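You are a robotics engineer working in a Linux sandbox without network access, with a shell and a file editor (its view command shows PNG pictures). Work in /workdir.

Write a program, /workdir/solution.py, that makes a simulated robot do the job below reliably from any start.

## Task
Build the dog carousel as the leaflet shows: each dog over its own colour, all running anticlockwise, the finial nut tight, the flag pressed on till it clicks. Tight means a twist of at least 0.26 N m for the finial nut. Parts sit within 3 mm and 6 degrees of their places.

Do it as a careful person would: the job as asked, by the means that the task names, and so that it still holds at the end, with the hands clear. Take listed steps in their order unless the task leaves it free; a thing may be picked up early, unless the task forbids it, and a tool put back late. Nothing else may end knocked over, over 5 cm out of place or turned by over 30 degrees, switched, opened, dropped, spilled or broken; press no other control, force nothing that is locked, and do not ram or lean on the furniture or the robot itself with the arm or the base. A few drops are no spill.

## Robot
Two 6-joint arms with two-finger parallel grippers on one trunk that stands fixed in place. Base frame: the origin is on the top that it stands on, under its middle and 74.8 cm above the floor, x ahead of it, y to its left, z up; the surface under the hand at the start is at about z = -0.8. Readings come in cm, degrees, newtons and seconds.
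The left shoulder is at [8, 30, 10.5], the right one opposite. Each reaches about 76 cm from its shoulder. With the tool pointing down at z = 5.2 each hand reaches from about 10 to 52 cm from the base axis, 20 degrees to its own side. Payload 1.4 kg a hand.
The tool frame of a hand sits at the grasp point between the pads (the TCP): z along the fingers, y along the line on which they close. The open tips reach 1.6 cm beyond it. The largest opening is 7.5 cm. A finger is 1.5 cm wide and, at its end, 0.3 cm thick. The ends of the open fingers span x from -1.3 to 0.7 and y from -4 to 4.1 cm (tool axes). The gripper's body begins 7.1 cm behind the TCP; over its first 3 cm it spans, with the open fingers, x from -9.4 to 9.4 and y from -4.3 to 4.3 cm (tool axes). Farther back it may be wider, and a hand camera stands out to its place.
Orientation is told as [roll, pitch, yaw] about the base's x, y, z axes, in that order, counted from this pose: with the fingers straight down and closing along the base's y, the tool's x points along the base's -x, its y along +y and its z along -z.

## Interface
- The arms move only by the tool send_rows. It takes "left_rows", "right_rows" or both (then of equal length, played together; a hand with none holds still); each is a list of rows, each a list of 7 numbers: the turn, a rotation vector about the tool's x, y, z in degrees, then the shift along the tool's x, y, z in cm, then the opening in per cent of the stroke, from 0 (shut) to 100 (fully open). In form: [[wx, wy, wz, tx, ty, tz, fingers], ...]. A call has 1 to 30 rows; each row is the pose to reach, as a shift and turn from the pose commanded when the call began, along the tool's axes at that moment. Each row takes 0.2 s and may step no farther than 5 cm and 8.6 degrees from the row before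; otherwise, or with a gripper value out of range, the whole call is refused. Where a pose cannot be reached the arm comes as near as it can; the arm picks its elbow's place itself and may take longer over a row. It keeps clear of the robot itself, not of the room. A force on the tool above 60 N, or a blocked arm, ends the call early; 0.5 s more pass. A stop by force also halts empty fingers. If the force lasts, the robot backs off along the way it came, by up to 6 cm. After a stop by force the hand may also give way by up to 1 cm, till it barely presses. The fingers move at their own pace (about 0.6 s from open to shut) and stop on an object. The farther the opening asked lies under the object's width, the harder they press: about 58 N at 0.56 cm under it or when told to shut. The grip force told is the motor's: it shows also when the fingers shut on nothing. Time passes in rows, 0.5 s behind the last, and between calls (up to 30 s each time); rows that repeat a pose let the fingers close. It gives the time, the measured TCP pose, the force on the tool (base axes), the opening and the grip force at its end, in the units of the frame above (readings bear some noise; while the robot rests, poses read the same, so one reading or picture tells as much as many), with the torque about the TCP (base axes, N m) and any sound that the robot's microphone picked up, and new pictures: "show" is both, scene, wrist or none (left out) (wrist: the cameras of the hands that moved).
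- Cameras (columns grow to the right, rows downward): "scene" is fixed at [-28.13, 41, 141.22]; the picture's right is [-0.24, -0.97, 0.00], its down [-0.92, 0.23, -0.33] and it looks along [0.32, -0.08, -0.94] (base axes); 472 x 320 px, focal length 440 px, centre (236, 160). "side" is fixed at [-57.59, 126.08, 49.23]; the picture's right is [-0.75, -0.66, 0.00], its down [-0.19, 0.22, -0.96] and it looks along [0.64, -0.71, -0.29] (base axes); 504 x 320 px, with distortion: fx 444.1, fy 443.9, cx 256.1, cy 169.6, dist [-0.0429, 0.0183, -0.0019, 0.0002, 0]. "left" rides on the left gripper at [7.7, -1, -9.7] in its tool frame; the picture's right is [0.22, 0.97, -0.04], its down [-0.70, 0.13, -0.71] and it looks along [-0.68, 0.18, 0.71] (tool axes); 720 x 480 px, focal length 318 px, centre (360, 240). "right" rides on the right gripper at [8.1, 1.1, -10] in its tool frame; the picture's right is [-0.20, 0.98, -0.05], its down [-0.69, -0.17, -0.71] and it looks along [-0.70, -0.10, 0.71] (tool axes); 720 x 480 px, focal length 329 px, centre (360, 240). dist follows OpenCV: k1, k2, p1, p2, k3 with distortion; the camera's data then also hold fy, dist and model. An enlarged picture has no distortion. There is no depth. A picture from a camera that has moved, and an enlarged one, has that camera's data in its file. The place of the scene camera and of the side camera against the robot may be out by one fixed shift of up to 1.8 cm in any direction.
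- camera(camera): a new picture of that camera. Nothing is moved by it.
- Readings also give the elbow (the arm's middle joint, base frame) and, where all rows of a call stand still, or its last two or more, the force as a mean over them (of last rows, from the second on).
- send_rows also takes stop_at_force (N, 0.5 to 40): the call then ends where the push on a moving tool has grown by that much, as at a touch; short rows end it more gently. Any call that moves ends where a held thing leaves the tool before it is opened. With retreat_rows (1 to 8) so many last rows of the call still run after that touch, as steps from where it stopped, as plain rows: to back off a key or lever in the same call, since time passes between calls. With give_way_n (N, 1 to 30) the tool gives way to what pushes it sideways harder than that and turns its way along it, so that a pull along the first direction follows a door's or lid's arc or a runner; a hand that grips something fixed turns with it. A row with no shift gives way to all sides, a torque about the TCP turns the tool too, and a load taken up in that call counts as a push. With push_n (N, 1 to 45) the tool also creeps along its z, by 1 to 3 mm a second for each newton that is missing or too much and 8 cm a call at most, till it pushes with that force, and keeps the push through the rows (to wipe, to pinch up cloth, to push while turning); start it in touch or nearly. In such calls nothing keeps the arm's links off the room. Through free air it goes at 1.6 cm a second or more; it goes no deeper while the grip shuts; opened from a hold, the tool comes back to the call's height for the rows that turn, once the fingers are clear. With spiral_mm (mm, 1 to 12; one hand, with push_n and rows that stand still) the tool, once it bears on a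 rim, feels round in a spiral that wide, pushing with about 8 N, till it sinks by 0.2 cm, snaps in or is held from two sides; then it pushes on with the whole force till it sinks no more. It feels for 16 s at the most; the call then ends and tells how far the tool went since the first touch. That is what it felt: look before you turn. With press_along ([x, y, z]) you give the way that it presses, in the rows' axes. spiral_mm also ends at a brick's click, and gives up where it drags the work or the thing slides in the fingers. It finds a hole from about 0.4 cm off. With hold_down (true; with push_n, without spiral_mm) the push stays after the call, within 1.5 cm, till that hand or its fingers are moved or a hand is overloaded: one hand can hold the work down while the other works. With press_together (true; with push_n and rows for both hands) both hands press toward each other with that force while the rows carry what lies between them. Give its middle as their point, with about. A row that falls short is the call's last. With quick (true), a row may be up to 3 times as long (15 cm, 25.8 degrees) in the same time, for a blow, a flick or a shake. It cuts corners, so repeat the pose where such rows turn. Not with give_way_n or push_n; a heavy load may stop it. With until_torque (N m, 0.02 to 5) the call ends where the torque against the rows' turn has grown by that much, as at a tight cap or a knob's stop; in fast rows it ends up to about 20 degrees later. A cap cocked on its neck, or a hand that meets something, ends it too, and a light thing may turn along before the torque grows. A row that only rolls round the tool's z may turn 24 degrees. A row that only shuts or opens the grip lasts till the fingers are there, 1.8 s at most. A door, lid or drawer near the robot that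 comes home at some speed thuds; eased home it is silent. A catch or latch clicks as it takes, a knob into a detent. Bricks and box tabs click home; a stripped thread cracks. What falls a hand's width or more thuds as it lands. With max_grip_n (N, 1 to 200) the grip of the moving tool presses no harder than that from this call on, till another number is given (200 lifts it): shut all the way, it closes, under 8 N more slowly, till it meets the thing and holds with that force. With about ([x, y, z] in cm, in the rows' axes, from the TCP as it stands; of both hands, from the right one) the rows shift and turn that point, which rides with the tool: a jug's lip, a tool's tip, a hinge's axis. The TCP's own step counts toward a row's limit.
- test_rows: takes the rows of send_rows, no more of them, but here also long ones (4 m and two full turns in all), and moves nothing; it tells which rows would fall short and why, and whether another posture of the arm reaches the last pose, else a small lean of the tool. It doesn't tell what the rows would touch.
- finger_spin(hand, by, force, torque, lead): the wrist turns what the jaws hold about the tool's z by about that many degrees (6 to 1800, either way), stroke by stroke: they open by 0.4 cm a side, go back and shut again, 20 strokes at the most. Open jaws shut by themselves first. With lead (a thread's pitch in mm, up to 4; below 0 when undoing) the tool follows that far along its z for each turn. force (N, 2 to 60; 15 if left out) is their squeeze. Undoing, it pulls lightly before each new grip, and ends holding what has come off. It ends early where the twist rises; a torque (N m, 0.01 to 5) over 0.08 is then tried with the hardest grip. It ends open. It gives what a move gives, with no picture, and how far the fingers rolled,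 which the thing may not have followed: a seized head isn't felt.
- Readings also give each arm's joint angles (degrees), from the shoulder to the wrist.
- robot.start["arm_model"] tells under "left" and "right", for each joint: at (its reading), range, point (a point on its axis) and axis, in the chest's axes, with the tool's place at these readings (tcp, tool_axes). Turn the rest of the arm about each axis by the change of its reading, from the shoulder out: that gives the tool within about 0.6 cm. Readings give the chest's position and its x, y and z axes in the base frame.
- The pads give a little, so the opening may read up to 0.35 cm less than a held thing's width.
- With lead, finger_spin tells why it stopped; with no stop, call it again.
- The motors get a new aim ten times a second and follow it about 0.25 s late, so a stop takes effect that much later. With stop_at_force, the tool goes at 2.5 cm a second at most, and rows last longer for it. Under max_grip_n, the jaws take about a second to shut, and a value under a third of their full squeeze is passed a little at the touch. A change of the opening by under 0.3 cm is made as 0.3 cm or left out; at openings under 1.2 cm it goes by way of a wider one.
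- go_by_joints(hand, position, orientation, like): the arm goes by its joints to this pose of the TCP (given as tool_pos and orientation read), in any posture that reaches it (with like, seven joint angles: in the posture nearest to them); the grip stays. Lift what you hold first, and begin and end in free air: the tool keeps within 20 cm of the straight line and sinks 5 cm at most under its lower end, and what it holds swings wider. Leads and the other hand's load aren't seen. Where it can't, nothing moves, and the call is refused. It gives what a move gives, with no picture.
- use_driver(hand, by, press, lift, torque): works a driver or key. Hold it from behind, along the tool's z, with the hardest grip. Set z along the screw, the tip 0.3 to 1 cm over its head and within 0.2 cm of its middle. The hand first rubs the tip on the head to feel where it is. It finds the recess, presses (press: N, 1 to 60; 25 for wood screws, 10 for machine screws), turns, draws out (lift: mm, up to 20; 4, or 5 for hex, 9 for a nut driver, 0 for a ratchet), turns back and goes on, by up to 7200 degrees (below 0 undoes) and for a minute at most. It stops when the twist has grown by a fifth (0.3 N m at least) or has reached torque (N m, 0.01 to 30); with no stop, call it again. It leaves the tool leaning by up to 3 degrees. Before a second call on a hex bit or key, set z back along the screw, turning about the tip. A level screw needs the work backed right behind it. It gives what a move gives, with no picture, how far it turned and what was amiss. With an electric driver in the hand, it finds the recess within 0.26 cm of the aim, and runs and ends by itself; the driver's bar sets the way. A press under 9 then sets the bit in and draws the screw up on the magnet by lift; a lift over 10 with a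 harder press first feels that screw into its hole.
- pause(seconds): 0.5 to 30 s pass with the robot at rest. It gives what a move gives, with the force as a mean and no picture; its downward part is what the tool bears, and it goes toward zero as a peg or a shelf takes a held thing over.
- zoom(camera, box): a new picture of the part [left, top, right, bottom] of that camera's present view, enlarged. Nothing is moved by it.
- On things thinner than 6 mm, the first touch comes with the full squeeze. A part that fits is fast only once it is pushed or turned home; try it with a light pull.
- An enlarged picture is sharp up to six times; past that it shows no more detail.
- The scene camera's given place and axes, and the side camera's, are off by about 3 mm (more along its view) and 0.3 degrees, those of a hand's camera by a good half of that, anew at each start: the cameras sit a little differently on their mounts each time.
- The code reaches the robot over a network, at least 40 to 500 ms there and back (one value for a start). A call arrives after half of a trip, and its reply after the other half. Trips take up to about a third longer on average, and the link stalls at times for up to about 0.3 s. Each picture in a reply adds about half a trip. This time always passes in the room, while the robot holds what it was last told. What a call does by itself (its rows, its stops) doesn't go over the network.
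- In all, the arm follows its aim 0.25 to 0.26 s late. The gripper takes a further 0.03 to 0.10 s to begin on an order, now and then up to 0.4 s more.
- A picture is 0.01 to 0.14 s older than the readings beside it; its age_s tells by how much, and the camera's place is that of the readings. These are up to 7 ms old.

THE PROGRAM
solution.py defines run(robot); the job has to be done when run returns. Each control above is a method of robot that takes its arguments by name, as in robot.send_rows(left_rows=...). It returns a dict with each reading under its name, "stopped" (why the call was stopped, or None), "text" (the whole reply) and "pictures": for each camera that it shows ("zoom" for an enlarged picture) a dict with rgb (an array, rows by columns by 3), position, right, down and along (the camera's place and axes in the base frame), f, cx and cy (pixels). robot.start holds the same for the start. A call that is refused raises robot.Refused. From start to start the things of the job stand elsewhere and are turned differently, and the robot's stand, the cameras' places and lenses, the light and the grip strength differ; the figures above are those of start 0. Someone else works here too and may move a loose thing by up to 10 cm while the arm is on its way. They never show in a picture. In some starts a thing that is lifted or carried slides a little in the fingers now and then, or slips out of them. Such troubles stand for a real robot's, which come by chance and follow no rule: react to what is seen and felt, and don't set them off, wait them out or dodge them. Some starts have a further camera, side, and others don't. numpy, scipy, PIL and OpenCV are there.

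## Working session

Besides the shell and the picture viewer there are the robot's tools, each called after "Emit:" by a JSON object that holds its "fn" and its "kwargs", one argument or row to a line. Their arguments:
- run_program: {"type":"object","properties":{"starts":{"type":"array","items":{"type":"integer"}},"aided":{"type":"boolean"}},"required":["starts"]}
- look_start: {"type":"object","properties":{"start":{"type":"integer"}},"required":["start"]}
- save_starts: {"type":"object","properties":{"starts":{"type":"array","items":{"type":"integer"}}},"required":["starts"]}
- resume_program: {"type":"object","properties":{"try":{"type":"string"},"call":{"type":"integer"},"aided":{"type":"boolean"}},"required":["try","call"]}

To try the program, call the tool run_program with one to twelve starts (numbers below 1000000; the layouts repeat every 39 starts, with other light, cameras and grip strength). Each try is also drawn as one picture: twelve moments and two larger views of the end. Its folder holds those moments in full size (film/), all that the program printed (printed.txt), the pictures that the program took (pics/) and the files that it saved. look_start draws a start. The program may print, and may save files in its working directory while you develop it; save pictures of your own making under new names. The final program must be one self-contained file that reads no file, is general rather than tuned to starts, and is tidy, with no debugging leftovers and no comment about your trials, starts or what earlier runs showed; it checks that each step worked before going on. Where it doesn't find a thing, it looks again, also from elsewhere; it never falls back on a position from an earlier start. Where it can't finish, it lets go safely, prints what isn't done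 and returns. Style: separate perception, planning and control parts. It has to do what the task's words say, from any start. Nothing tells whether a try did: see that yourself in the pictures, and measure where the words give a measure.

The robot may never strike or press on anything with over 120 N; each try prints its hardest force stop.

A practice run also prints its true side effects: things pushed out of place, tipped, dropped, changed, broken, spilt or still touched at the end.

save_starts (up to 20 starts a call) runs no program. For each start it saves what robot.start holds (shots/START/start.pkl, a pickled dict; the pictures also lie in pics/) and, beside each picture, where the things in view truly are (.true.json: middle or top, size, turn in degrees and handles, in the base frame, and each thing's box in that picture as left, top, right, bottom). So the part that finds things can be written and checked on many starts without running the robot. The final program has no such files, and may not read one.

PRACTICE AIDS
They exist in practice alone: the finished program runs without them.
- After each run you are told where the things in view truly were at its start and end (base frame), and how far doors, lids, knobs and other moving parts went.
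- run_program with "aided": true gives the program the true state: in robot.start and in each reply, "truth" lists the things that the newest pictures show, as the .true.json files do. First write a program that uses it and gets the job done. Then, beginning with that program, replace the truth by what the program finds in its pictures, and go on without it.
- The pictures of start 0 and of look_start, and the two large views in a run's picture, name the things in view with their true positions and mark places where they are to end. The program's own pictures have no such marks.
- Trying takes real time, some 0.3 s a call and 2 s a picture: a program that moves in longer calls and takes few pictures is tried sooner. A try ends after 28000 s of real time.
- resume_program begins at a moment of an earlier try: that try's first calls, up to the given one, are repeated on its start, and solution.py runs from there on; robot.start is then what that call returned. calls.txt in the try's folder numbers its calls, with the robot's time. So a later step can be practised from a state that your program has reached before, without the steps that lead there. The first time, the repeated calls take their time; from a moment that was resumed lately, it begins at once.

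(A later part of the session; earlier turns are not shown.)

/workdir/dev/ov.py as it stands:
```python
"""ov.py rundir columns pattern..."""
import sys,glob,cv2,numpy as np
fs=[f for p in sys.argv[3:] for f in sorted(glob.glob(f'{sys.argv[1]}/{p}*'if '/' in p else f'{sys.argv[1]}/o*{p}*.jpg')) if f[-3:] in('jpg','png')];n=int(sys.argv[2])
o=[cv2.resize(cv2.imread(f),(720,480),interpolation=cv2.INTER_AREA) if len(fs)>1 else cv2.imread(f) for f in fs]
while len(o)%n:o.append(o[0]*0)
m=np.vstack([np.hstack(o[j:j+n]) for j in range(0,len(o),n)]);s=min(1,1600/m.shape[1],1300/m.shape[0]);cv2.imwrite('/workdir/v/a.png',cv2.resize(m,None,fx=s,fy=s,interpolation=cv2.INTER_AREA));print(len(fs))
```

```bash
cd /workdir && sed -n '/^1070 /,/^1112 /p' runs/026_start9/moves.txt | cut -c1-200; python3 dev/ov.py runs/026_start9 2 1069_mea 1087_mea 1113_mea
```

```text
1070 l 1 at [32.35 28.6  21.27] trail [-0.   -0.07 -0.25] err [ 0.04 -0.69 -0.09 -0.03  0.03  0.28] F [2.  0.5 3.4] T [ 0.05  0.12 -0.01] w 1.36
1071 l 1 at [32.41 28.54 20.78] trail [-0.04 -0.04 -0.45] err [-0.02  0.32 -0.11  0.02 -0.02 -0.21] F [-0.3  1.7  2.3] T [ 0.04  0.04 -0.09] w 1.36
1072 l 1 at [32.32 28.56 20.89] trail [-0.04 -0.01  0.5 ] err [ 0.17  0.05  0.17 -0.06 -0.01 -0.1 ] F [ 0.  -0.6 -1.4] T [0.03 0.   0.02] w 1.36
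1073 l 1 at [32.46 28.61 20.79] trail [ 0.09 -0.02  0.7 ] err [ 0.03  0.33  0.18  0.08  0.05 -0.2 ] F [-1.9 -2.4 -2.8] T [0.05 0.06 0.02] w 1.36
1074 l 1 at [32.34 28.6  21.04] trail [-0.1  -0.09  0.67] err [-0.02 -0.19 -0.1  -0.04  0.03  0.05] F [ 0.8 -2.7 -2.3] T [ 0.02 -0.03  0.07] w 1.36
1075 l 1 at [32.55 28.61 20.95] trail [-0.07 -0.11 -0.  ] err [ 0.06 -0.17 -0.11  0.17  0.05  0.03] F [-1.1 -1.2 -2.4] T [ 0.02 -0.09  0.09] w 1.36
1076 l 1 at [32.33 28.47 21.05] trail [-0.25 -0.04 -0.36] err [ 0.12 -0.47  0.09 -0.05 -0.1   0.22] F [1.4 3.8 1.7] T [ 0.07 -0.12 -0.14] w 1.36
1077 l 1 at [32.31 28.52 20.83] trail [-0.02  0.05  0.04] err [-0.12  0.19 -0.2  -0.07 -0.04 -0.11] F [ 0.7 -2.3 -1.5] T [ 0.03 -0.05  0.04] w 1.36
1078 l 1 at [32.37 28.49 20.76] trail [ 0.05  0.11 -0.26] err [ 0.02  0.12 -0.21 -0.01 -0.07  0.05] F [-0.5 -0.2  1.3] T [-0.02  0.06 -0.03] w 1.36
1079 l 1 at [32.36 28.64 20.8 ] trail [-0.03  0.16 -0.17] err [ 0.13 -0.37  0.39 -0.02  0.07  0.16] F [0.1 2.1 1.8] T [-0.02  0.1  -0.01] w 1.36
1080 l 1 at [32.46 28.54 20.54] trail [-0.07  0.06  0.03] err [-0.07  0.31 -0.01  0.08 -0.02 -0.14] F [-0.8  0.2 -0.5] T [ 0.01 -0.02 -0.04] w 1.36
1081 l 1 at [32.33 28.52 20.74] trail [-0.07  0.08 -0.21] err [-0.07 -0.2  -0.29 -0.05 -0.04  0.32] F [ 0.6 -2.   1.3] T [0.01 0.04 0.05] w 1.36
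1082 l 1 at [32.47 28.46 20.54] trail [-0.03  0.19 -0.4 ] err [ 0.19 -0.05 -0.03  0.09 -0.1  -0.08] F [-1.1  0.9  1.4] T [-0.04 -0.02 -0.01] w 1.36
1083 l 1 at [32.42 28.59 20.67] trail [-0.2   0.1  -0.37] err [ 0.1  -0.27 -0.01  0.04  0.03  0.25] F [ 0.1 -2.1  3.5] T [-0.02  0.06  0.07] w 1.36
1084 l 1 at [32.46 28.48 20.78] trail [-0.1   0.07  0.03] err  F [-0.3  1.8  1.5] T [-0.03  0.07 -0.05] w 1.36
1085 l 1 at [32.45 28.55 20.9 ] trail [-0.11  0.04  0.41] err [ 0.01  0.32 -0.02  0.06 -0.01 -0.34] F [-1.1  0.  -3. ] T [ 0.04 -0.11  0.03] w 1.36
1088 l 1 at [32.32 28.53 21.25] trail [-0.24  0.08  0.42] err [-0.02 -0.54 -0.2   0.02 -0.06  0.26] F [ 4.  -1.6  0.5] T [ 0.   -0.01  0.1 ] w 1.36
1089 l 1 at [32.3  28.77 20.93] trail [-0.16  0.05 -0.38] err [-0.05  0.27  0.38  0.01  0.18 -0.07] F [-0.6 -2.4  1. ] T [-0.01  0.02  0.07] w 1.36
1090 l 1 at [32.19 28.53 21.24] trail [-0.06 -0.07 -0.18] err [ 0.06 -0.42 -0.01 -0.1  -0.06  0.25] F [-0.1  1.6  1.5] T [-0.02  0.01 -0.02] w 1.36
1091 l 1 at [32.28 28.47 20.94] trail [ 0.05  0.08 -0.35] err [ 0.07  0.2  -0.23 -0.02 -0.12 -0.05] F [-0.3  1.8  2.1] T [-0.05  0.04 -0.03] w 1.36
1092 l 1 at [32.24 28.54 21.11] trail [-0.01  0.04 -0.14] err [-0.11 -0.25 -0.1  -0.06 -0.05  0.12] F [ 0.8 -0.9  0.9] T [0.03 0.02 0.03] w 1.36
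1093 l 1 at [32.26 28.59 20.77] trail [ 0.13  0.24 -0.17] err [-0.    0.28  0.08 -0.03 -0.   -0.22] F [-0.1 -0.3  2.3] T [-0.08  0.08 -0.03] w 1.36
1094 l 1 at [32.31 28.55 20.74] trail [-0.02  0.09  0.05] err [-0.07  0.07 -0.21  0.02 -0.05  0.09] F [-0.7 -0.2  1.9] T [-0.05  0.07  0.08] w 1.36
1095 l 1 at [32.29 28.56 20.72] trail [-0.02  0.11 -0.03] err [-0.03 -0.23 -0.11 -0.   -0.04  0.1 ] F [ 0.4 -2.1  1.4] T [-0.02  0.06  0.02] w 1.36
1096 l 1 at [32.37 28.55 20.4 ] trail [-0.12  0.17 -0.4 ] err [ 0.08  0.3  -0.03  0.09 -0.05 -0.2 ] F [-0.4  0.   0.9] T [-0.01  0.12 -0.03] w 1.36
1097 l 1 at [32.31 28.6  20.44] trail [-0.14  0.13 -0.06] err [ 0.02 -0.22 -0.11  0.02  0.    0.16] F [ 1.  -0.1  0.9] T [-0.03  0.05  0.  ] w 1.36
1098 l 1 at [32.29 28.64 20.39] trail [-0.21  0.04 -0.44] err [-0.02 -0.33 -0.11 -0.    0.04  0.07] F [ 0.7 -1.9  1. ] T [-0.01  0.02 -0.03] w 1.36
1099 l 1 at [32.33 28.63 20.22] trail [-0.14  0.02 -0.58] err [-0.09  0.17 -0.01  0.04  0.03 -0.05] F [ 1.1 -1.6 -0.2] T [ 0.01 -0.1   0.  ] w 1.36
1100 l 1 at [32.3  28.52 20.39] trail [-0.12  0.11 -0.36] err [ 0.01 -0.43 -0.11  0.01 -0.08  0.29] F [0.9 3.6 0.2] T [ 0.07 -0.13 -0.13] w 1.36
1101 l 1 at [32.29 28.54 20.44] trail [-0.04 -0.05  0.05] err  F [ 0.5 -0.4 -0.1] T [-0.01  0.04 -0.01] w 1.36
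1102 l 2 at [32.22 28.66 20.05] trail [-0.45 -0.19 -1.16] err  F [ 3.3 -1.7  1.9] T [-0.01 -0.04  0.08] w 1.36
1103 l 2 at [32.21 28.65 19.86] trail [-1.02 -0.25 -2.59] err  F [ 2.7 -1.9  3.2] T [ 0.02 -0.13  0.05] w 1.36
1104 l 2 at [32.17 28.59 19.78] trail [-1.65 -0.27 -4.08] err  F [0.1 0.8 3. ] T [ 0.07 -0.13  0.02] w 1.36
1105 l 2 at [32.16 28.57 19.7 ] trail [-2.39 -0.35 -5.51] err  F [1.4 3.  6.8] T [ 0.02 -0.09 -0.06] w 1.36
1106 l 2 at [32.19 28.59 19.48] trail [-3.27 -0.48 -6.75] err  F [ 4.1  2.3 11.2] T [ 0.06 -0.12 -0.12] w 1.36
1107 l 2 at [32.22 28.73 19.38] trail [-4.21 -0.75 -8.04] err  F [ 0.7 -1.3 10.4] T [ 0.07 -0.13  0.06] w 1.36
1108 l 2 at [32.21 28.76 19.35] trail [0. 0. 0.] err  F [ 1.8 -2.5  9.2] T [ 0.07 -0.26  0.08] w 1.36
1109 l 4 at [32.28 28.66 19.6 ] trail [-0.03  0.1   3.21] err [-1.22  6.48  0.02  0.07 -0.09 -3.25] F [ 0.1 -0.2  4. ] T [ 0.05 -0.33 -0.03] w 1.36
1110 r 1 at [31.29 -0.55 13.15] trail [-0.28  0.33 -0.15] err [ 0.    0.01  0.1   0.01 -0.02  0.01] F [-1.1 -0.8  0. ] T [-0.03  0.01 -0.1 ] w 1.49
1111 l 4 at [32.03 28.6  19.89] trail [0.14 0.   3.78] err  F [ 3.5 -1.3  5.1] T [ 0.04 -0.25  0.1 ] w 1.36
1114 l 4 at [31.64 28.55 19.86] trail [0.32 0.1  3.01] err [-0.55  2.89 -0.   -0.36 -0.09 -1.21] F [ 4.7 -1.4  9.5] T [-0.01 -0.09  0.13] w 1.36
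1115 l 2 at [31.7  28.49 19.91] trail [0.39 0.22 3.99] err [-0.41  2.81 -0.22 -0.3  -0.15 -1.16] F [ 0.9 -1.9  3.6] T [ 0.   -0.2  -0.02] w 1.36
1116 l 2 at [31.7  28.49 19.93] trail [0.43 0.25 4.35] err [-0.63  2.78 -0.19 -0.3  -0.15 -1.14] F [ 2.3 -0.6  3.4] T [ 0.03 -0.2  -0.01] w 1.36
1117 l 2 at [31.68 28.57 19.96] trail [0.49 0.24 4.68] err [-0.54  2.79  0.1  -0.32 -0.07 -1.11] F [ 5.2 -1.6  2.9] T [ 0.02 -0.3   0.03] w 1.36
1118 l 2 at [31.67 28.59 19.97] trail [0.53 0.18 4.8 ] err [-0.73  2.77 -0.07 -0.33 -0.05 -1.09] F [ 4.  -1.2  4.4] T [-0.02 -0.25  0.05] w 1.36
1119 l 2 at [31.68 28.43 19.98] trail [0.59 0.33 5.05] err [-0.56  2.69 -0.2  -0.32 -0.21 -1.09] F [2.1 0.9 3. ] T [ 0.02 -0.23 -0.07] w 1.36
1122 l 2 at [31.43 28.22 20.06] trail [0.55 0.43 5.15] err [-0.45  2.1   0.19 -0.22 -0.2  -0.89] F [3.5 2.7 3.9] T [-0.05 -0.22 -0.11] w 1.36
1123 l 2 at [31.41 28.29 20.06] trail [0.54 0.43 5.61] err [-0.29  2.13 -0.03 -0.23 -0.13 -0.89] F [ 2.4 -2.1  1.9] T [-0.09 -0.24  0.06] w 1.36
1124 l 2 at [31.38 28.4  20.11] trail [0.58 0.32 5.73] err [-0.45  2.11  0.09 -0.27 -0.02 -0.84] F [ 4.1 -2.2  3.1] T [-0.03 -0.23  0.04] w 1.36
1125 l 2 at [31.33 28.27 20.14] trail [0.67 0.32 5.91] err [-0.56  1.9  -0.19 -0.31 -0.15 -0.82] F [4.3 0.1 3.6] T [ 0.   -0.23 -0.02] w 1.36
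1126 l 2 at [31.35 28.38 20.14] trail [0.78 0.4  6.19] err [-0.44  1.91  0.09 -0.3  -0.04 -0.81] F [2.1 0.4 2. ] T [-0.05 -0.23 -0.05] w 1.36
1127 l 2 at [31.33 28.39 20.14] trail [0.86 0.41 6.29] err [-0.4   1.92 -0.01 -0.31 -0.03 -0.81] F [ 2.3 -2.2  2.2] T [-0.03 -0.18  0.1 ] w 1.36
1128 l 2 at [31.22 28.3  20.02] trail [1.02 0.48 4.92] err [-0.01  0.44 -0.16 -0.42 -0.13 -0.  ] F [2.  0.4 6.4] T [-0.05 -0.12 -0.04] w 1.36
1129 l 1 at [31.02 28.21 20.05] trail [0.79 0.43 4.61] err  F [3.7 2.6 4.9] T [ 0.   -0.25 -0.13] w 1.36
1130 l 2 at [30.91 28.22 19.98] trail [0.51 0.33 3.03] err  F [4.3 1.4 6.8] T [ 0.08 -0.34 -0.03] w 1.36
1131 l 2 at [30.77 28.19 19.86] trail [0. 0. 0.] err  F [ 2.4 -0.3  7.6] T [ 0.09 -0.3  -0.03] w 1.36
1132 l 4 at [30.69 28.19 20.2 ] trail [0.11 0.01 2.63] err [-1.27  5.62  0.16 -0.08 -0.   -2.66] F [-0.3  0.5 -0.2] T [-0.03 -0.29 -0.04] w 1.36
1133 r 1 at [31.27 -0.53 13.16] trail [-0.19  0.24 -0.05] err [-0.   -0.   -0.   -0.02  0.02  0.01] F [-0.5  0.5  0.4] T [-0.03  0.   -0.05] w 1.49
1134 l 4 at [31.29 28.41 20.11] trail [0.7  0.17 3.75] err  F [ 1.5 -1.3  4.2] T [ 0.   -0.13  0.  ] w 1.36
1137 l 3 at [30.95 28.05 20.06] trail [ 0.45 -0.04  2.73] err [-0.95  2.35  0.24 -0.33  0.07 -1.17] F [2.4 1.6 5.4] T [ 0.   -0.26 -0.05] w 1.36
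1138 l 2 at [31.   27.98 20.09] trail [0.55 0.01 3.97] err [-0.59  2.39  0.38 -0.28 -0.   -1.13] F [ 0.8  1.1 -0.2] T [-0.02 -0.2  -0.08] w 1.36
1139 l 2 at [31.   28.03 20.11] trail [ 0.58 -0.09  4.44] err [-0.48  2.31  0.26 -0.29  0.05 -1.11] F [ 2.5 -1.2  1.7] T [-0.01 -0.22  0.02] w 1.36
1140 l 2 at [30.94 27.89 20.16] trail [ 0.68 -0.14  4.8 ] err [-0.49  2.51  0.07 -0.34 -0.09 -1.06] F [ 0.6  0.4 -0.9] T [-0.02 -0.18  0.04] w 1.36
1141 l 2 at [30.95 28.04 20.18] trail [ 0.73 -0.04  5.  ] err [-0.42  2.42  0.15 -0.34  0.06 -1.04] F [ 0.4 -2.7 -1.6] T [ 0.   -0.09  0.08] w 1.36
1142 l 2 at [30.88 27.96 20.27] trail [ 0.87 -0.03  5.2 ] err [-0.65  2.29  0.19 -0.41 -0.02 -0.95] F [1.9 0.7 2.4] T [ 0.03 -0.18 -0.08] w 1.36
1145 l 3 at [30.62 27.95 20.38] trail [0.89 0.03 4.57] err [-0.55  2.4   0.17 -0.36 -0.04 -0.83] F [2.1 0.3 5.3] T [-0.04 -0.04 -0.03] w 1.36
1146 l 2 at [30.61 27.95 20.27] trail [ 0.92 -0.04  4.98] err [-0.44  2.32  0.05 -0.37 -0.04 -0.94] F [ 2.5 -0.1  1.9] T [-0.03 -0.15 -0.02] w 1.36
1147 l 2 at [30.64 27.89 20.27] trail [0.94 0.01 5.95] err [-0.5   2.31 -0.04 -0.35 -0.1  -0.94] F [-0.1 -0.6 -1.2] T [-0.02 -0.03 -0.01] w 1.36
1148 l 2 at [30.56 28.01 20.4 ] trail [1.06 0.06 6.15] err [-0.48  2.01  0.26 -0.42  0.02 -0.81] F [ 1.8  0.  -0.1] T [-0.02 -0.12 -0.02] w 1.36
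1149 l 2 at [30.68 27.88 20.25] trail [ 1.21 -0.    6.09] err [-0.54  2.3  -0.03 -0.31 -0.11 -0.96] F [0.  1.1 0.2] T [-0.05 -0.04 -0.02] w 1.36
1150 l 2 at [30.65 27.99 20.38] trail [1.04 0.08 6.73] err [-0.48  2.01  0.16 -0.33 -0.   -0.83] F [ 1.2  0.2 -1. ] T [-0.06  0.01 -0.01] w 1.36
1151 l 3 at [30.76 27.98 20.15] trail [ 1.09 -0.04  5.37] err [-0.11  0.33  0.22 -0.24 -0.03 -0.11] F [1.8 0.7 3.4] T [-0.04 -0.05  0.01] w 1.36
1152 l 1 at [30.65 27.94 20.12] trail [ 0.92 -0.08  4.93] err  F [ 2.2 -0.5  3. ] T [ 0.03 -0.16 -0.05] w 1.36
1153 l 2 at [30.61 27.99 20.05] trail [0.65 0.03 3.27] err  F [2.6 0.7 3.1] T [ 0.03 -0.15 -0.02] w 1.36
1154 l 2 at [30.45 27.94 20.02] trail [0.45 0.07 1.68] err  F [3.5 0.8 6.2] T [ 0.03 -0.26  0.01] w 1.36
1155 l 2 at [30.32 28.02 19.91] trail [0. 0. 0.] err  F [ 2.2 -2.8  6. ] T [ 0.02 -0.23  0.1 ] w 1.36
1156 l 4 at [30.2  27.85 20.27] trail [0.14 0.18 2.62] err [-1.11  5.31 -0.08 -0.12 -0.17 -2.63] F [1.  0.8 0.7] T [ 0.07 -0.3  -0.02] w 1.36
1157 r 1 at [31.29 -0.56 13.17] trail [-0.18  0.23  0.02] err [ 0.    0.01  0.    0.03 -0.03  0.01] F [ 0.4 -0.1 -1.2] T [ 0.01 -0.01 -0.06] w 1.49
1158 l 6 at [30.46 28.22 20.32] trail [0.88 0.12 3.18] err  F [-4.6 -2.7  2.7] T [0.04 0.06 0.1 ] w 1.36
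1161 l 3 at [29.89 28.03 20.22] trail [0.56 0.17 3.31] err [-1.13  3.51  0.12 -0.32 -0.11 -1.43] F [0.  3.  5.5] T [-0.05 -0.1  -0.03] w 1.36
1162 l 3 at [29.65 28.03 20.25] trail [0.84 0.28 3.8 ] err [-0.6   3.54  0.32 -0.57 -0.11 -1.4 ] F [0.6 0.5 4.8] T [ 0.02 -0.21  0.07] w 1.36
1163 l 3 at [29.65 28.02 20.26] trail [0.96 0.19 4.  ] err [-0.68  3.54  0.24 -0.57 -0.12 -1.39] F [-1.7 -0.8  1.9] T [ 0.01 -0.04  0.04] w 1.36
1164 l 3 at [29.65 28.05 20.28] trail [1.08 0.21 4.25] err [-0.63  3.45  0.03 -0.57 -0.09 -1.36] F [-1.2 -1.8  3.8] T [-0.03 -0.11  0.11] w 1.36
1165 l 3 at [29.66 28.04 20.29] trail [1.18 0.25 4.54] err [-0.71  3.34  0.04 -0.56 -0.1  -1.35] F [-0.5 -2.2  3.5] T [-0.01 -0.03  0.06] w 1.36
1166 l 3 at [29.68 28.01 20.29] trail [1.26 0.3  4.88] err [-0.62  3.25 -0.07 -0.54 -0.13 -1.35] F [-2.   0.4  2.5] T [-0.06 -0.03 -0.01] w 1.36
1169 l 3 at [29.62 27.97 20.27] trail [1.21 0.24 4.5 ] err [-0.67  2.71  0.21 -0.34 -0.05 -1.05] F [-0.5  2.9  3.7] T [-0.02  0.04  0.  ] w 1.36
1170 l 2 at [29.62 27.97 20.32] trail [1.17 0.06 5.5 ] err [-0.63  2.62  0.1  -0.34 -0.05 -1.  ] F [-0.7 -0.2  0.8] T [-0.02 -0.08  0.05] w 1.36
1171 l 2 at [29.61 27.9  20.32] trail [1.21 0.15 5.83] err [-0.55  2.52 -0.01 -0.35 -0.12 -1.  ] F [-0.2  1.9  1.8] T [-0.05  0.03 -0.02] w 1.36
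1172 l 2 at [29.56 28.01 20.41] trail [1.3  0.31 6.09] err [-0.27  2.23  0.03 -0.4  -0.01 -0.92] F [0.3 0.6 1.7] T [0.01 0.02 0.  ] w 1.36
1173 l 2 at [29.59 28.02 20.36] trail [1.41 0.25 6.33] err [-0.39  2.33  0.06 -0.37 -0.   -0.97] F [-0.6 -0.7  0.4] T [0.02 0.01 0.01] w 1.36
1174 l 2 at [29.61 28.05 20.45] trail [1.41 0.2  6.61] err [-0.35  2.13  0.15 -0.35  0.03 -0.88] F [-1.2 -1.5  0.2] T [-0.01  0.04  0.04] w 1.36
1175 l 3 at [29.83 28.03 20.26] trail [1.26 0.21 5.07] err [-0.14 -0.28  0.11 -0.12  0.   -0.07] F [-1.3  0.   4.5] T [0.04 0.07 0.04] w 1.36
1176 l 1 at [29.71 28.02 20.23] trail [1.2  0.21 4.77] err  F [ 1.1 -2.1  5.5] T [-0.07  0.12  0.1 ] w 1.36
1177 l 2 at [29.55 28.05 20.06] trail [1.   0.19 3.36] err  F [-2.5 -1.6  1.7] T [ 0.   -0.16  0.06] w 1.36
1178 l 2 at [29.46 28.09 19.95] trail [0.71 0.14 1.91] err  F [-1.9  3.1  6.8] T [-0.04 -0.13 -0.04] w 1.36
1179 l 2 at [29.41 28.08 19.89] trail [0. 0. 0.] err  F [-2.9  2.4  7.1] T [ 0.   -0.13 -0.04] w 1.36
1180 l 4 at [29.23 28.13 20.15] trail [ 0.19 -0.05  2.73] err [-0.94  5.77  0.16 -0.18  0.05 -2.74] F [-2.9 -1.6  0.4] T [ 0.01 -0.2   0.05] w 1.36
1181 r 1 at [31.32 -0.57 13.16] trail [-0.16  0.2   0.09] err [-0.   -0.01 -0.1   0.02 -0.01 -0.01] F [-0.9 -0.5  0.4] T [ 0.06  0.   -0.03] w 1.49
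1182 l 4 at [29.24 27.94 20.29] trail [ 0.9  -0.04  3.93] err  F [-4.1  2.3  3. ] T [-0.03  0.03 -0.1 ] w 1.36
1185 l 4 at [29.21 28.03 20.03] trail [ 0.79 -0.02  2.55] err [-0.74  2.76  0.32 -0.64  0.04 -1.36] F [0.1 1.5 7.1] T [ 0.05  0.02 -0.08] w 1.36
1186 l 2 at [29.62 28.01 20.16] trail [ 0.85 -0.01  3.36] err [-0.59  2.59 -0.   -0.24  0.02 -1.23] F [-3.8  1.6  2.1] T [-0.03 -0.03 -0.04] w 1.36
1187 l 2 at [29.43 27.97 20.17] trail [0.85 0.   4.4 ] err [-0.45  2.6   0.17 -0.43 -0.02 -1.22] F [ 1.   1.1 -1. ] T [ 0.04 -0.17  0.03] w 1.36
1188 l 2 at [29.49 28.04 20.19] trail [ 0.93 -0.07  4.66] err [-0.38  2.71  0.26 -0.37  0.05 -1.2 ] F [-2.1 -1.9 -1.4] T [ 0.   -0.07  0.08] w 1.36
1189 l 2 at [29.45 27.99 20.21] trail [ 0.99 -0.04  5.05] err [-0.53  2.69  0.09 -0.41  0.   -1.18] F [-2.3  3.2 -4.2] T [ 0.02 -0.14 -0.1 ] w 1.36
1190 l 2 at [29.42 27.96 20.26] trail [ 1.08 -0.01  5.35] err [-0.56  2.59 -0.01 -0.44 -0.03 -1.13] F [ 0.6 -0.8  1.8] T [0.03 0.06 0.  ] w 1.36
1193 l 3 at [29.12 28.01 20.13] trail [ 1.04 -0.11  4.85] err [-0.23  2.41  0.22 -0.34  0.04 -1.09] F [ 2.1 -1.4  3.8] T [0.06 0.05 0.01] w 1.36
1194 l 2 at [29.13 27.99 20.17] trail [ 1.03 -0.22  5.92] err [-0.45  2.38  0.06 -0.32  0.02 -1.05] F [ 2.1 -4.2 -1.6] T [-0.04  0.06  0.08] w 1.36
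1195 l 2 at [29.12 27.98 20.55] trail [ 1.09 -0.04  5.93] err [-0.38  1.58  0.06 -0.33  0.01 -0.67] F [ 0.3  0.9 -1.8] T [-0.03  0.11  0.03] w 1.36
1196 l 2 at [29.29 27.94 20.66] trail [ 1.19 -0.01  5.61] err [-0.27  1.49  0.04 -0.16 -0.03 -0.56] F [-3.2  2.8 -1. ] T [-0.06  0.13 -0.07] w 1.36
1197 l 2 at [29.3  27.88 20.74] trail [1.01 0.04 5.73] err [-0.16  1.2  -0.07 -0.15 -0.09 -0.48] F [ 0.4  0.5 -1.8] T [0.   0.07 0.03] w 1.36
< truncated lines 111-113 >
...2. ] T [0.   0.06 0.08] w 1.36
1201 l 1 at [29.4  27.93 20.72] trail [1.02 0.05 4.86] err [-0.39  0.06  0.09 -0.04 -0.05  0.07] F [1.6 1.2 3.3] T [ 0.03  0.09 -0.02] w 1.36
1202 l 1 at [29.55 27.99 20.7 ] trail [0.96 0.05 4.67] err [-0.07 -0.4   0.05  0.1   0.01  0.1 ] F [-1.5 -2.   1.2] T [-0.04  0.15  0.05] w 1.36
1203 l 1 at [29.55 27.92 20.71] trail [0.79 0.05 4.78] err [-0.   -0.39  0.04  0.1  -0.06  0.12] F [-2.1  2.4 -0.7] T [-0.02  0.1  -0.07] w 1.36
1204 l 1 at [29.54 27.95 20.69] trail [0.74 0.06 4.79] err [ 0.07 -0.27 -0.28  0.09 -0.03  0.11] F [-1.8 -0.9 -4.4] T [-0.01 -0.12 -0.08] w 1.36
1205 l 1 at [29.52 27.9  20.69] trail [0.68 0.11 4.25] err [ 0.09 -0.38 -0.08  0.07 -0.08  0.11] F [1.8 1.7 3. ] T [ 0.   -0.11 -0.1 ] w 1.36
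1206 l 1 at [29.51 27.98 20.66] trail [0.82 0.13 3.95] err [ 0.08 -0.27 -0.18  0.06  0.    0.1 ] F [-2.  -4.4  1.7] T [-0.01  0.07  0.09] w 1.36
1207 l 1 at [29.51 27.91 20.68] trail [0.69 0.15 3.96] err [-0.22 -0.22  0.07  0.06 -0.07  0.14] F [0.3 1.6 0.8] T [-0.06  0.07 -0.09] w 1.36
1208 l 1 at [29.49 27.99 20.66] trail [0.69 0.15 3.83] err [ 0.05 -0.28  0.02  0.05  0.01  0.1 ] F [-0.6 -0.1 -2.2] T [-0.09 -0.15  0.01] w 1.36
1209 l 1 at [29.51 27.95 20.69] trail [ 0.81 -0.01  4.2 ] err  F [-0.1 -0.6  0.3] T [ 0.02 -0.01  0.05] w 1.36
1210 l 2 at [29.56 28.   20.74] trail [0.74 0.02 5.36] err [-0.18  1.4   0.13  0.11  0.03 -0.73] F [-0.2 -1.  -3.1] T [ 0.03 -0.11 -0.03] w 1.36
1213 l 1 at [29.07 28.03 20.85] trail [0.58 0.01 5.49] err [-0.32  0.79  0.07  0.02 -0.07 -0.23] F [ 2.2  0.2 -3.9] T [-0.06 -0.1   0.03] w 1.36
1214 l 1 at [28.92 28.12 21.25] trail [ 0.8  -0.02  4.98] err [-0.07 -0.27 -0.16 -0.13  0.02  0.17] F [2.  0.  3.8] T [-0.03  0.06  0.06] w 1.36
1215 l 1 at [29.02 28.02 20.83] trail [1.04 0.04 4.85] err [-0.05  0.53 -0.07 -0.03 -0.08 -0.25] F [-0.6  4.   2.2] T [ 0.01 -0.03 -0.13] w 1.36
1216 l 1 at [28.93 28.12 21.07] trail [0.89 0.01 5.66] err [ 0.08 -0.05 -0.08 -0.12  0.02 -0.01] F [ 2.4 -2.4 -2.7] T [-0.01 -0.04  0.02] w 1.36
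1217 l 1 at [29.09 28.1  20.88] trail [ 1.03 -0.01  5.69] err [-0.3   0.6   0.17  0.04  0.   -0.2 ] F [-0.4 -2.1  0.9] T [-0.08  0.14  0.07] w 1.36
1218 l 1 at [29.02 28.01 21.09] trail [ 0.82 -0.06  5.84] err [-0.1   0.02 -0.15 -0.03 -0.09  0.01] F [ 0.2 -1.1 -4.6] T [-0.01 -0.04  0.06] w 1.36
1219 l 1 at [28.96 28.09 21.25] trail [0.93 0.06 5.13] err [ 0.25 -0.44 -0.01 -0.08 -0.02  0.27] F [2.  0.4 0.9] T [-0.07  0.01  0.02] w 1.36
1220 l 1 at [29.07 28.16 20.99] trail [ 1.04 -0.02  5.47] err [ 0.08  0.25  0.21  0.03  0.05 -0.14] F [ 0.  -2.9 -2.1] T [ 0.06 -0.11  0.01] w 1.36
1221 l 1 at [28.96 28.13 21.24] trail [ 0.97 -0.05  4.93] err [-0.16 -0.38 -0.04 -0.08  0.02  0.38] F [0.4 1.7 2.7] T [-0.01  0.04 -0.01] w 1.36
1222 l 1 at [29.06 28.13 20.98] trail [ 1.1  -0.04  5.31] err [-0.02  0.24  0.03  0.02  0.02 -0.14] F [-3.1  3.4 -3.7] T [ 0.04  0.06 -0.12] w 1.36
1223 l 1 at [28.99 28.12 21.04] trail [ 1.  -0.1  5. ] err [-0.06 -0.07 -0.06 -0.05  0.01  0.18] F [ 1.6 -2.6  3.5] T [-0.04  0.12  0.13] w 1.36
1224 l 1 at [29.12 28.13 20.64] trail [ 1.1  -0.12  5.01] err [-0.08  0.13 -0.06  0.08  0.03 -0.28] F [ 0.9 -0.5  0.8] T [-0.02 -0.02  0.08] w 1.36
1225 l 1 at [29.04 28.14 20.67] trail [ 0.93 -0.15  5.09] err [-0.04 -0.27  0.04 -0.    0.03  0.15] F [ 0.3 -1.   0.8] T [-0.06  0.05  0.04] w 1.36
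1226 l 1 at [29.04 28.03 20.67] trail [ 1.03 -0.06  4.57] err [ 0.06 -0.26 -0.18  0.   -0.08  0.11] F [-1.7  1.9  1.2] T [-0.01 -0.06 -0.08] w 1.36
1227 l 1 at [29.03 28.1  20.64] trail [ 1.06 -0.06  4.29] err [ 0.09 -0.15 -0.08 -0.01 -0.01  0.09] F [-0.7 -0.3  2.3] T [-0.04  0.06  0.  ] w 1.36
1228 l 1 at [29.07 28.15 20.63] trail [1.1  0.05 4.51] err [ 0.1  -0.25  0.12  0.03  0.04  0.11] F [-2.1 -1.4  1.3] T [-0.02  0.03 -0.02] w 1.36
1229 l 1 at [29.07 28.04 20.56] trail [ 1.   -0.09  4.15] err [ 0.01 -0.06 -0.27  0.03 -0.06  0.06] F [ 0.  -0.5  1.9] T [-0.02 -0.1   0.01] w 1.36
1230 l 1 at [28.97 28.09 20.63] trail [0.94 0.09 4.29] err [ 0.08 -0.46 -0.08 -0.07 -0.02  0.18] F [0.5 3.  4. ] T [ 0.03  0.04 -0.13] w 1.36
1231 l 1 at [28.81 28.13 20.73] trail [0.93 0.05 4.78] err  F [0.7 3.4 0.2] T [ 0.03 -0.11 -0.08] w 1.36
1232 l 1 at [29.03 28.11 20.95] trail [ 0.98 -0.05  5.35] err [-0.05  0.53  0.03 -0.02  0.02 -0.38] F [-1.3 -0.2 -3.2] T [ 0.04 -0.11 -0.03] w 1.36
1235 l 1 at [28.97 27.75 21.09] trail [1.02 0.02 5.27] err [-0.28  0.27 -0.04 -0.14 -0.09 -0.01] F [1.7 4.4 1.9] T [ 0.06  0.1  -0.17] w 1.36
1236 l 1 at [29.19 27.85 21.22] trail [1.09 0.16 4.81] err [-0.04 -0.3   0.23  0.08  0.01  0.13] F [-0.8 -0.8  3.4] T [-0.08  0.15  0.04] w 1.36
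1237 l 1 at [29.19 27.79 20.94] trail [0.88 0.03 4.85] err [-0.12  0.4  -0.17  0.09 -0.04 -0.16] F [ 0.4 -1.   0. ] T [-0.03 -0.1  -0.03] w 1.36
1238 l 1 at [29.09 27.83 21.16] trail [0.71 0.02 5.08] err [-0.13 -0.2  -0.16 -0.01 -0.01  0.06] F [ 1.  -1.6 -1.2] T [-0.01 -0.06  0.09] w 1.36
1239 l 1 at [29.1  27.79 21.12] trail [0.94 0.08 4.62] err [ 0.13 -0.08  0.1   0.   -0.06  0.08] F [-0.6  1.8  1.6] T [-0.01  0.01 -0.07] w 1.36
1240 l 1 at [29.11 27.85 20.96] trail [0.99 0.06 4.9 ] err [-0.05  0.    0.12  0.01  0.   -0.04] F [-1.3 -1.8  2.2] T [0.   0.07 0.04] w 1.36
1241 l 1 at [29.09 27.87 20.91] trail [0.88 0.02 5.03] err [-0.19  0.09 -0.05 -0.    0.02  0.07] F [-0.1 -1.2  1.6] T [0.01 0.04 0.07] w 1.36
1242 l 1 at [29.08 27.84 20.72] trail [0.89 0.03 5.15] err [-0.02  0.11  0.02 -0.02 -0.01 -0.07] F [-0.3  2.6  2.8] T [-0.08  0.1  -0.06] w 1.36
1243 l 1 at [29.03 27.83 20.67] trail [0.95 0.03 5.09] err [-0.02 -0.2   0.12 -0.07 -0.02  0.07] F [1.2 0.5 3. ] T [-0.05  0.11 -0.08] w 1.36
1244 l 1 at [29.18 27.95 20.56] trail [ 1.05 -0.07  4.8 ] err [ 0.28 -0.25 -0.03  0.09  0.1   0.01] F [-1.6 -1.8  2.5] T [ 0.   -0.01  0.11] w 1.36
1245 l 1 at [29.08 27.88 20.61] trail [ 0.82 -0.13  4.63] err [-0.11 -0.3   0.04 -0.01  0.03  0.17] F [ 0.4 -0.3  1.5] T [ 0.02 -0.05 -0.01] w 1.36
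1246 l 1 at [29.09 27.85 20.58] trail [ 1.01 -0.11  4.39] err [-0.11 -0.31  0.04 -0.    0.    0.09] F [-1.6  1.6  2.6] T [ 0.03  0.03 -0.01] w 1.36
1247 l 1 at [29.15 27.88 20.55] trail [ 0.99 -0.11  4.35] err [-0.04 -0.1   0.12  0.05  0.03  0.09] F [-2.9  0.   0.1] T [0.01 0.07 0.01] w 1.36
1248 l 1 at [29.06 27.75 20.65] trail [ 0.85 -0.14  4.32] err [ 0.3  -0.46 -0.13 -0.03 -0.1   0.22] F [ 0.  -1.5  0.4] T [0.02 0.04 0.07] w 1.36
1249 l 1 at [29.03 27.72 20.69] trail [ 0.78 -0.16  4.95] err  F [ 0.5  1.8 -1.6] T [ 0.   -0.11  0.01] w 1.36
1250 l 1 at [29.22 27.79 21.14] trail [ 0.78 -0.01  5.33] err [-0.1   0.2  -0.17  0.12 -0.04 -0.21] F [ 0.  -2.1 -4.1] T [-0.03 -0.09  0.1 ] w 1.36
1251 r 9 at [39.32  8.95 25.87] trail [ 0.12  0.11 -0.32] err  F [-4.1 -1.1 -2.9] T [-0.04 -0.04 -0.03] w 1.49
1254 l 1 at [29.19 28.1  21.26] trail [ 0.79 -0.07  5.36] err [ 0.07  0.15  0.18  0.07  0.09 -0.11] F [-0.7 -1.6 -2.9] T [-0.05 -0.11  0.04] w 1.36
1255 l 1 at [29.11 27.98 21.53] trail [ 0.59 -0.21  5.47] err [-0.28 -0.09 -0.25 -0.   -0.03  0.15] F [ 2.  -3.5 -3.7] T [ 0.03 -0.14  0.1 ] w 1.36
1256 l 1 at [29.13 28.04 21.49] trail [ 0.72 -0.07  5.16] err [ 0.1  -0.15  0.19  0.01  0.04  0.12] F [-0.3  1.2  0.5] T [-0.04 -0.02 -0.03] w 1.36
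1257 l 1 at [29.08 28.03 21.61] trail [ 0.79 -0.09  4.84] err [ 0.07 -0.46  0.2  -0.04  0.02  0.24] F [ 0.  -1.4 -0.7] T [ 0.09 -0.08  0.1 ] w 1.36
1258 l 1 at [29.09 27.98 21.1 ] trail [ 1.04 -0.02  4.83] err [ 0.01  0.45 -0.21 -0.03 -0.03 -0.27] F [ 0.  -1.1  3.6] T [-0.07  0.03  0.04] w 1.36
1259 l 1 at [29.16 27.96 21.19] trail [ 0.76 -0.01  5.93] err [-0.11  0.22  0.12  0.04 -0.05 -0.18] F [-0.1  2.4 -2.3] T [ 0.    0.05 -0.07] w 1.36
1262 l 1 at [29.08 27.93 21.36] trail [ 0.8  -0.06  5.25] err [ 0.11 -0.33 -0.09 -0.05 -0.    0.2 ] F [1.7 1.2 2.4] T [ 0.03  0.04 -0.02] w 1.36
1263 l 1 at [29.15 27.86 21.28] trail [1.   0.03 4.79] err [ 0.2  -0.22 -0.2   0.02 -0.06  0.13] F [-1.1  2.2  1.9] T [ 0.01  0.05 -0.09] w 1.36
1264 l 1 at [29.1  27.81 20.99] trail [0.9  0.11 4.75] err [-0.33  0.41 -0.02 -0.03 -0.11 -0.17] F [0.8 1.  3.1] T [ 0.08  0.07 -0.09] w 1.36
1265 l 1 at [29.08 27.91 21.09] trail [0.84 0.13 5.84] err [ 0.09  0.07 -0.09 -0.05 -0.02 -0.07] F [ 1.2  1.3 -2.2] T [-0.09 -0.03 -0.06] w 1.36
1266 l 1 at [29.24 28.03 21.12] trail [0.92 0.05 5.76] err [-0.21  0.23  0.16  0.11  0.1  -0.04] F [ 0.3  2.7 -0.6] T [-0.01 -0.04 -0.05] w 1.36
1267 l 1 at [29.15 28.12 21.36] trail [ 0.66 -0.16  4.99] err [-0.12 -0.46  0.26  0.02  0.2   0.2 ] F [ 2.  -0.2  0.7] T [-0.01 -0.03 -0.01] w 1.36
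1268 l 1 at [29.15 27.89 21.26] trail [ 0.8  -0.05  5.12] err [ 0.2  -0.22  0.1   0.04 -0.05  0.03] F [-1.4 -0.6  1.3] T [0.07 0.04 0.02] w 1.36
1269 l 1 at [29.06 28.03 21.06] trail [ 0.87 -0.1   4.77] err [ 0.35  0.31 -0.04 -0.05  0.09 -0.08] F [ 0.  -3.3  2.4] T [-0.04  0.04  0.11] w 1.36
1270 l 1 at [28.95 27.95 21.04] trail [ 0.95 -0.11  5.11] err [-0.07 -0.05 -0.06 -0.16  0.01  0.1 ] F [0.8 0.9 3.2] T [-0.01  0.07 -0.04] w 1.36
1271 l 1 at [29.04 27.92 20.86] trail [ 1.19 -0.07  4.92] err [-0.07  0.25 -0.07 -0.07 -0.02 -0.06] F [-3.3  3.7  3.3] T [ 0.04  0.14 -0.09] w 1.36
1272 l 1 at [29.08 27.82 20.83] trail [1.01 0.05 5.11] err [-0.25 -0.19 -0.02 -0.03 -0.12  0.09] F [ 0.8 -0.2  1.2] T [-0.03  0.01  0.04] w 1.36
1273 l 1 at [29.1  27.89 20.62] trail [1.17 0.12 4.86] err [-0.03 -0.05  0.03 -0.01 -0.05 -0.09] F [0.4 1.3 5.2] T [ 0.    0.11 -0.02] w 1.36
1274 l 1 at [29.1  27.93 20.62] trail [1.16 0.12 4.78] err [ 0.24 -0.01 -0.02 -0.01 -0.01  0.12] F [-0.5 -2.8  2.3] T [-0.03  0.03  0.08] w 1.36
1275 l 1 at [29.15 27.99 20.63] trail [0.99 0.01 4.88] err [ 0.05 -0.13  0.02  0.04  0.06  0.13] F [ 1.7 -3.8  2.1] T [ 0.04 -0.07  0.06] w 1.36
1276 l 1 at [29.07 28.02 20.51] trail [ 1.01 -0.08  4.89] err [ 0.01 -0.14  0.03 -0.04  0.09 -0.  ] F [ 1.7 -1.7  1.5] T [0.05 0.07 0.04] w 1.36
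1277 l 1 at [29.15 27.91 20.24] trail [ 1.16 -0.02  4.83] err [ 0.21 -0.02  0.09  0.04 -0.03 -0.16] F [-0.9  2.9  2. ] T [ 0.02  0.03 -0.1 ] w 1.36
1278 l 1 at [29.14 27.9  20.2 ] trail [0.99 0.01 4.96] err [ 0.14 -0.03  0.    0.03 -0.04  0.09] F [1.5 0.9 2.5] T [-0.01  0.09 -0.06] w 1.36
1279 l 1 at [29.11 27.95 20.23] trail [0.98 0.   4.86] err [ 0.16 -0.23  0.2  -0.    0.01  0.14] F [ 1.9 -0.6  2.6] T [ 0.02  0.07 -0.03] w 1.36
1280 l 1 at [29.12 27.99 20.06] trail [ 1.14 -0.01  4.61] err [ 0.06  0.07 -0.09  0.01  0.06 -0.04] F [-1.7  0.   0.9] T [-0.03  0.1   0.05] w 1.36
1281 l 1 at [29.08 27.96 20.11] trail [ 1.03 -0.07  4.75] err [-0.16 -0.37  0.06 -0.03  0.03  0.17] F [ 2.7 -0.6  0.1] T [ 0.03 -0.03 -0.02] w 1.36
1282 l 1 at [29.12 27.91 20.02] trail [1.1  0.01 4.74] err [ 0.05 -0.14  0.02  0.01 -0.03  0.03] F [-2.   2.8 -1.2] T [-0.02  0.08 -0.07] w 1.36
1283 l 1 at [29.14 27.97 20.  ] trail [ 1.06 -0.04  4.33] err [ 0.18 -0.12 -0.01  0.03  0.04  0.1 ] F [-0.4 -1.2  1.5] T [-0.07  0.05  0.04] w 1.36
1284 l 1 at [29.08 27.93 20.01] trail [ 0.98 -0.04  4.45] err [-0.16 -0.37  0.06 -0.03 -0.01  0.1 ] F [1.3 1.1 2.6] T [-0.01  0.07 -0.01] w 1.36
1285 l 1 at [29.25 27.98 20.02] trail [ 1.   -0.04  4.56] err [ 0.1  -0.33 -0.09  0.14  0.05  0.11] F [-3.8  0.3  0.3] T [-0.03  0.02 -0.01] w 1.36
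1286 l 1 at [29.18 27.95 20.02] trail [ 0.79 -0.1   4.71] err [-0.05 -0.15  0.04  0.07  0.02  0.11] F [ 0.5  0.3 -0.5] T [ 0.02 -0.04 -0.02] w 1.36
1287 l 1 at [29.1  27.93 20.11] trail [0.86 0.01 5.43] err  F [ 1.5  1.5 -1.6] T [-0.04  0.   -0.05] w 1.36
1288 l 2 at [28.98 28.01 20.01] trail [ 0.76 -0.04  3.71] err  F [ 1.1 -1.9  2.5] T [-0.02 -0.13  0.02] w 1.36
1289 l 2 at [28.94 28.04 19.97] trail [ 0.43 -0.07  2.15] err  F [ 0.2 -0.4  1.7] T [ 0.02 -0.13 -0.01] w 1.36
1290 l 2 at [28.92 28.   19.9 ] trail [ 0.   -0.04  0.64] err  F [4.  1.2 5.3] T [ 0.02 -0.23 -0.04] w 1.36
1291 l 2 at [28.92 28.   19.9 ] trail [0. 0. 0.] err  F [2.8 1.  5.9] T [ 0.   -0.24 -0.03] w 1.36
1292 l 4 at [28.52 27.98 20.39] trail [0.41 0.02 2.5 ] err [-0.9   5.54 -0.13 -0.4  -0.02 -2.51] F [ 0.7 -1.2 -2. ] T [-0.04 -0.2   0.03] w 1.36
1293 r 1 at [39.3   8.96 25.91] trail [ 0.1   0.12 -0.31] err [-0.07  0.11  0.05 -0.02  0.01  0.04] F [-10.6  -5.8  -8.5] T [ 0.06 -0.12 -0.04] w 1.49
1294 r 24 at [ 30.23 -31.2   32.82] trail [-0.15 -0.2   0.01] err  F [2.7 3.  6.1] T [-0.03  0.09 -0.04] w 1.49
1295 l 21 at [26.1  13.33  3.34] trail [3.99 0.49 2.21] err  F [ 0.7 -0.3  8.3] T [-0.02 -0.06 -0.03] w 1.36
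1296 l 5 at [26.04 13.38  2.63] trail [5.25 0.66 0.84] err [-1.15  7.23  0.91 -3.64 -0.71 -0.48] F [-0.7 -1.  14.9] T [ 0.11  0.02 -0.15] w 1.36
1297 l 5 at [26.09 13.48  2.54] trail [6.08 0.74 1.37] err [-1.28  7.13  0.6  -3.6  -0.61 -0.57] F [-0.7 -3.  13.1] T [-0.13 -0.12 -0.05] w 1.36
1298 l 5 at [26.12 13.49  2.53] trail [6.66 0.94 1.42] err [-0.96  7.36  0.63 -3.57 -0.6  -0.58] F [-1.9 -3.5 13.1] T [-0.15  0.08 -0.08] w 1.36
1299 l 5 at [26.24 13.55  2.55] trail [7.37 0.99 1.86] err [-0.99  7.23  0.69 -3.45 -0.54 -0.56] F [-6.6 -3.6  9.5] T [-0.01  0.04 -0.13] w 1.36
1300 l 5 at [26.42 13.69  2.56] trail [7.75 1.13 2.04] err [-0.85  7.    0.98 -3.26 -0.4  -0.55] F [-6.6 -3.3 11. ] T [-0.13  0.17 -0.09] w 1.36
1301 l 4 at [27.02 14.05  2.58] trail [7.99 0.87 2.45] err [ 0.15  5.77  0.9  -2.67 -0.04 -0.53] F [-8.4 -1.   7.7] T [-0.1   0.18 -0.09] w 1.36
1302 l 6 at [27.1  14.09  2.55] trail [8.62 0.91 1.7 ] err [ 0.47  6.    1.01 -2.59  0.    0.17] F [-4.  -4.8 11.2] T [-0.25  0.05 -0.11] w 1.36
1303 l 7 at [27.3  14.26  2.54] trail [8.92 0.74 2.04] err [ 0.4   5.74  1.33 -2.38  0.16  0.19] F [-4.8 -6.1 12.3] T [-0.16  0.15 -0.08] w 1.36
1304 l 6 at [27.41 14.31  2.57] trail [9.49 0.66 2.15] err [ 0.63  5.44  1.19 -2.28  0.22  0.23] F [-5.  -6.2 11.8] T [-0.19  0.17 -0.09] w 1.36
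1305 l 6 at [28.16 14.81  2.49] trail [9.33 0.14 2.41] err [ 1.6   3.62  1.02 -1.53  0.72  0.12] F [-7.8 -2.5 10.4] T [-0.1   0.17 -0.07] w 1.4
1306 l 5 at [28.26 14.82  2.51] trail [ 9.41 -0.3   2.32] err [ 2.03  3.23  0.72 -1.43  0.73  0.2 ] F [-4.6 -4.3 10.8] T [-0.09  0.25 -0.07] w 1.4
1307 l 4 at [28.55 14.97  2.53] trail [ 9.7  -0.45  2.48] err [ 2.15  2.74  0.64 -1.14  0.87  0.21] F [-6.1 -3.7 11.7] T [-0.14  0.19 -0.02] w 1.36
1308 l 4 at [30.79 14.54  1.94] trail [ 7.63 -0.6   3.1 ] err [ 1.36 -2.97 -0.42  1.1   0.45 -0.39] F [-7.   3.   7.8] T [-0.04  0.21  0.02] w 1.4
1309 l 2 at [31.19 14.76  1.99] trail [ 7.23 -0.83  3.07] err  F [-5.5  1.7  7.7] T [ 0.04  0.1  -0.03] w 2.39
1310 l 6 at [34.26 14.89  3.68] trail [4.14 0.53 6.04] err [-0.2  -6.65 -0.03  3.07  0.13 -2.8 ] F [ 0.8 -2.  -1.9] T [-0.03 -0.02  0.05] w 2.39
1311 l 38 at [11.65 43.96 37.21] trail [0. 0. 0.] err  F [ 0.9 -0.4 -2.9] T [ 0.03 -0.01  0.02] w 2.39
1312 r 1 at [ 30.36 -31.25  32.94] trail [ 0.01 -0.19  0.1 ] err  F [0.4 0.4 2. ] T [0.03 0.13 0.09] w 1.49
1313 l 12 at [-4.83 50.67 34.14] trail [ 0.41  0.54 -0.2 ] err  F [2.6 0.8 0.5] T [-0.07  0.    0.08] w 2.39
1314 r 1 at [ 30.29 -31.24  32.76] trail [-0.12 -0.03 -0.03] err  F [-1.3 -2.2 -2.3] T [ 0.04 -0.06  0.05] w 1.49
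6
```

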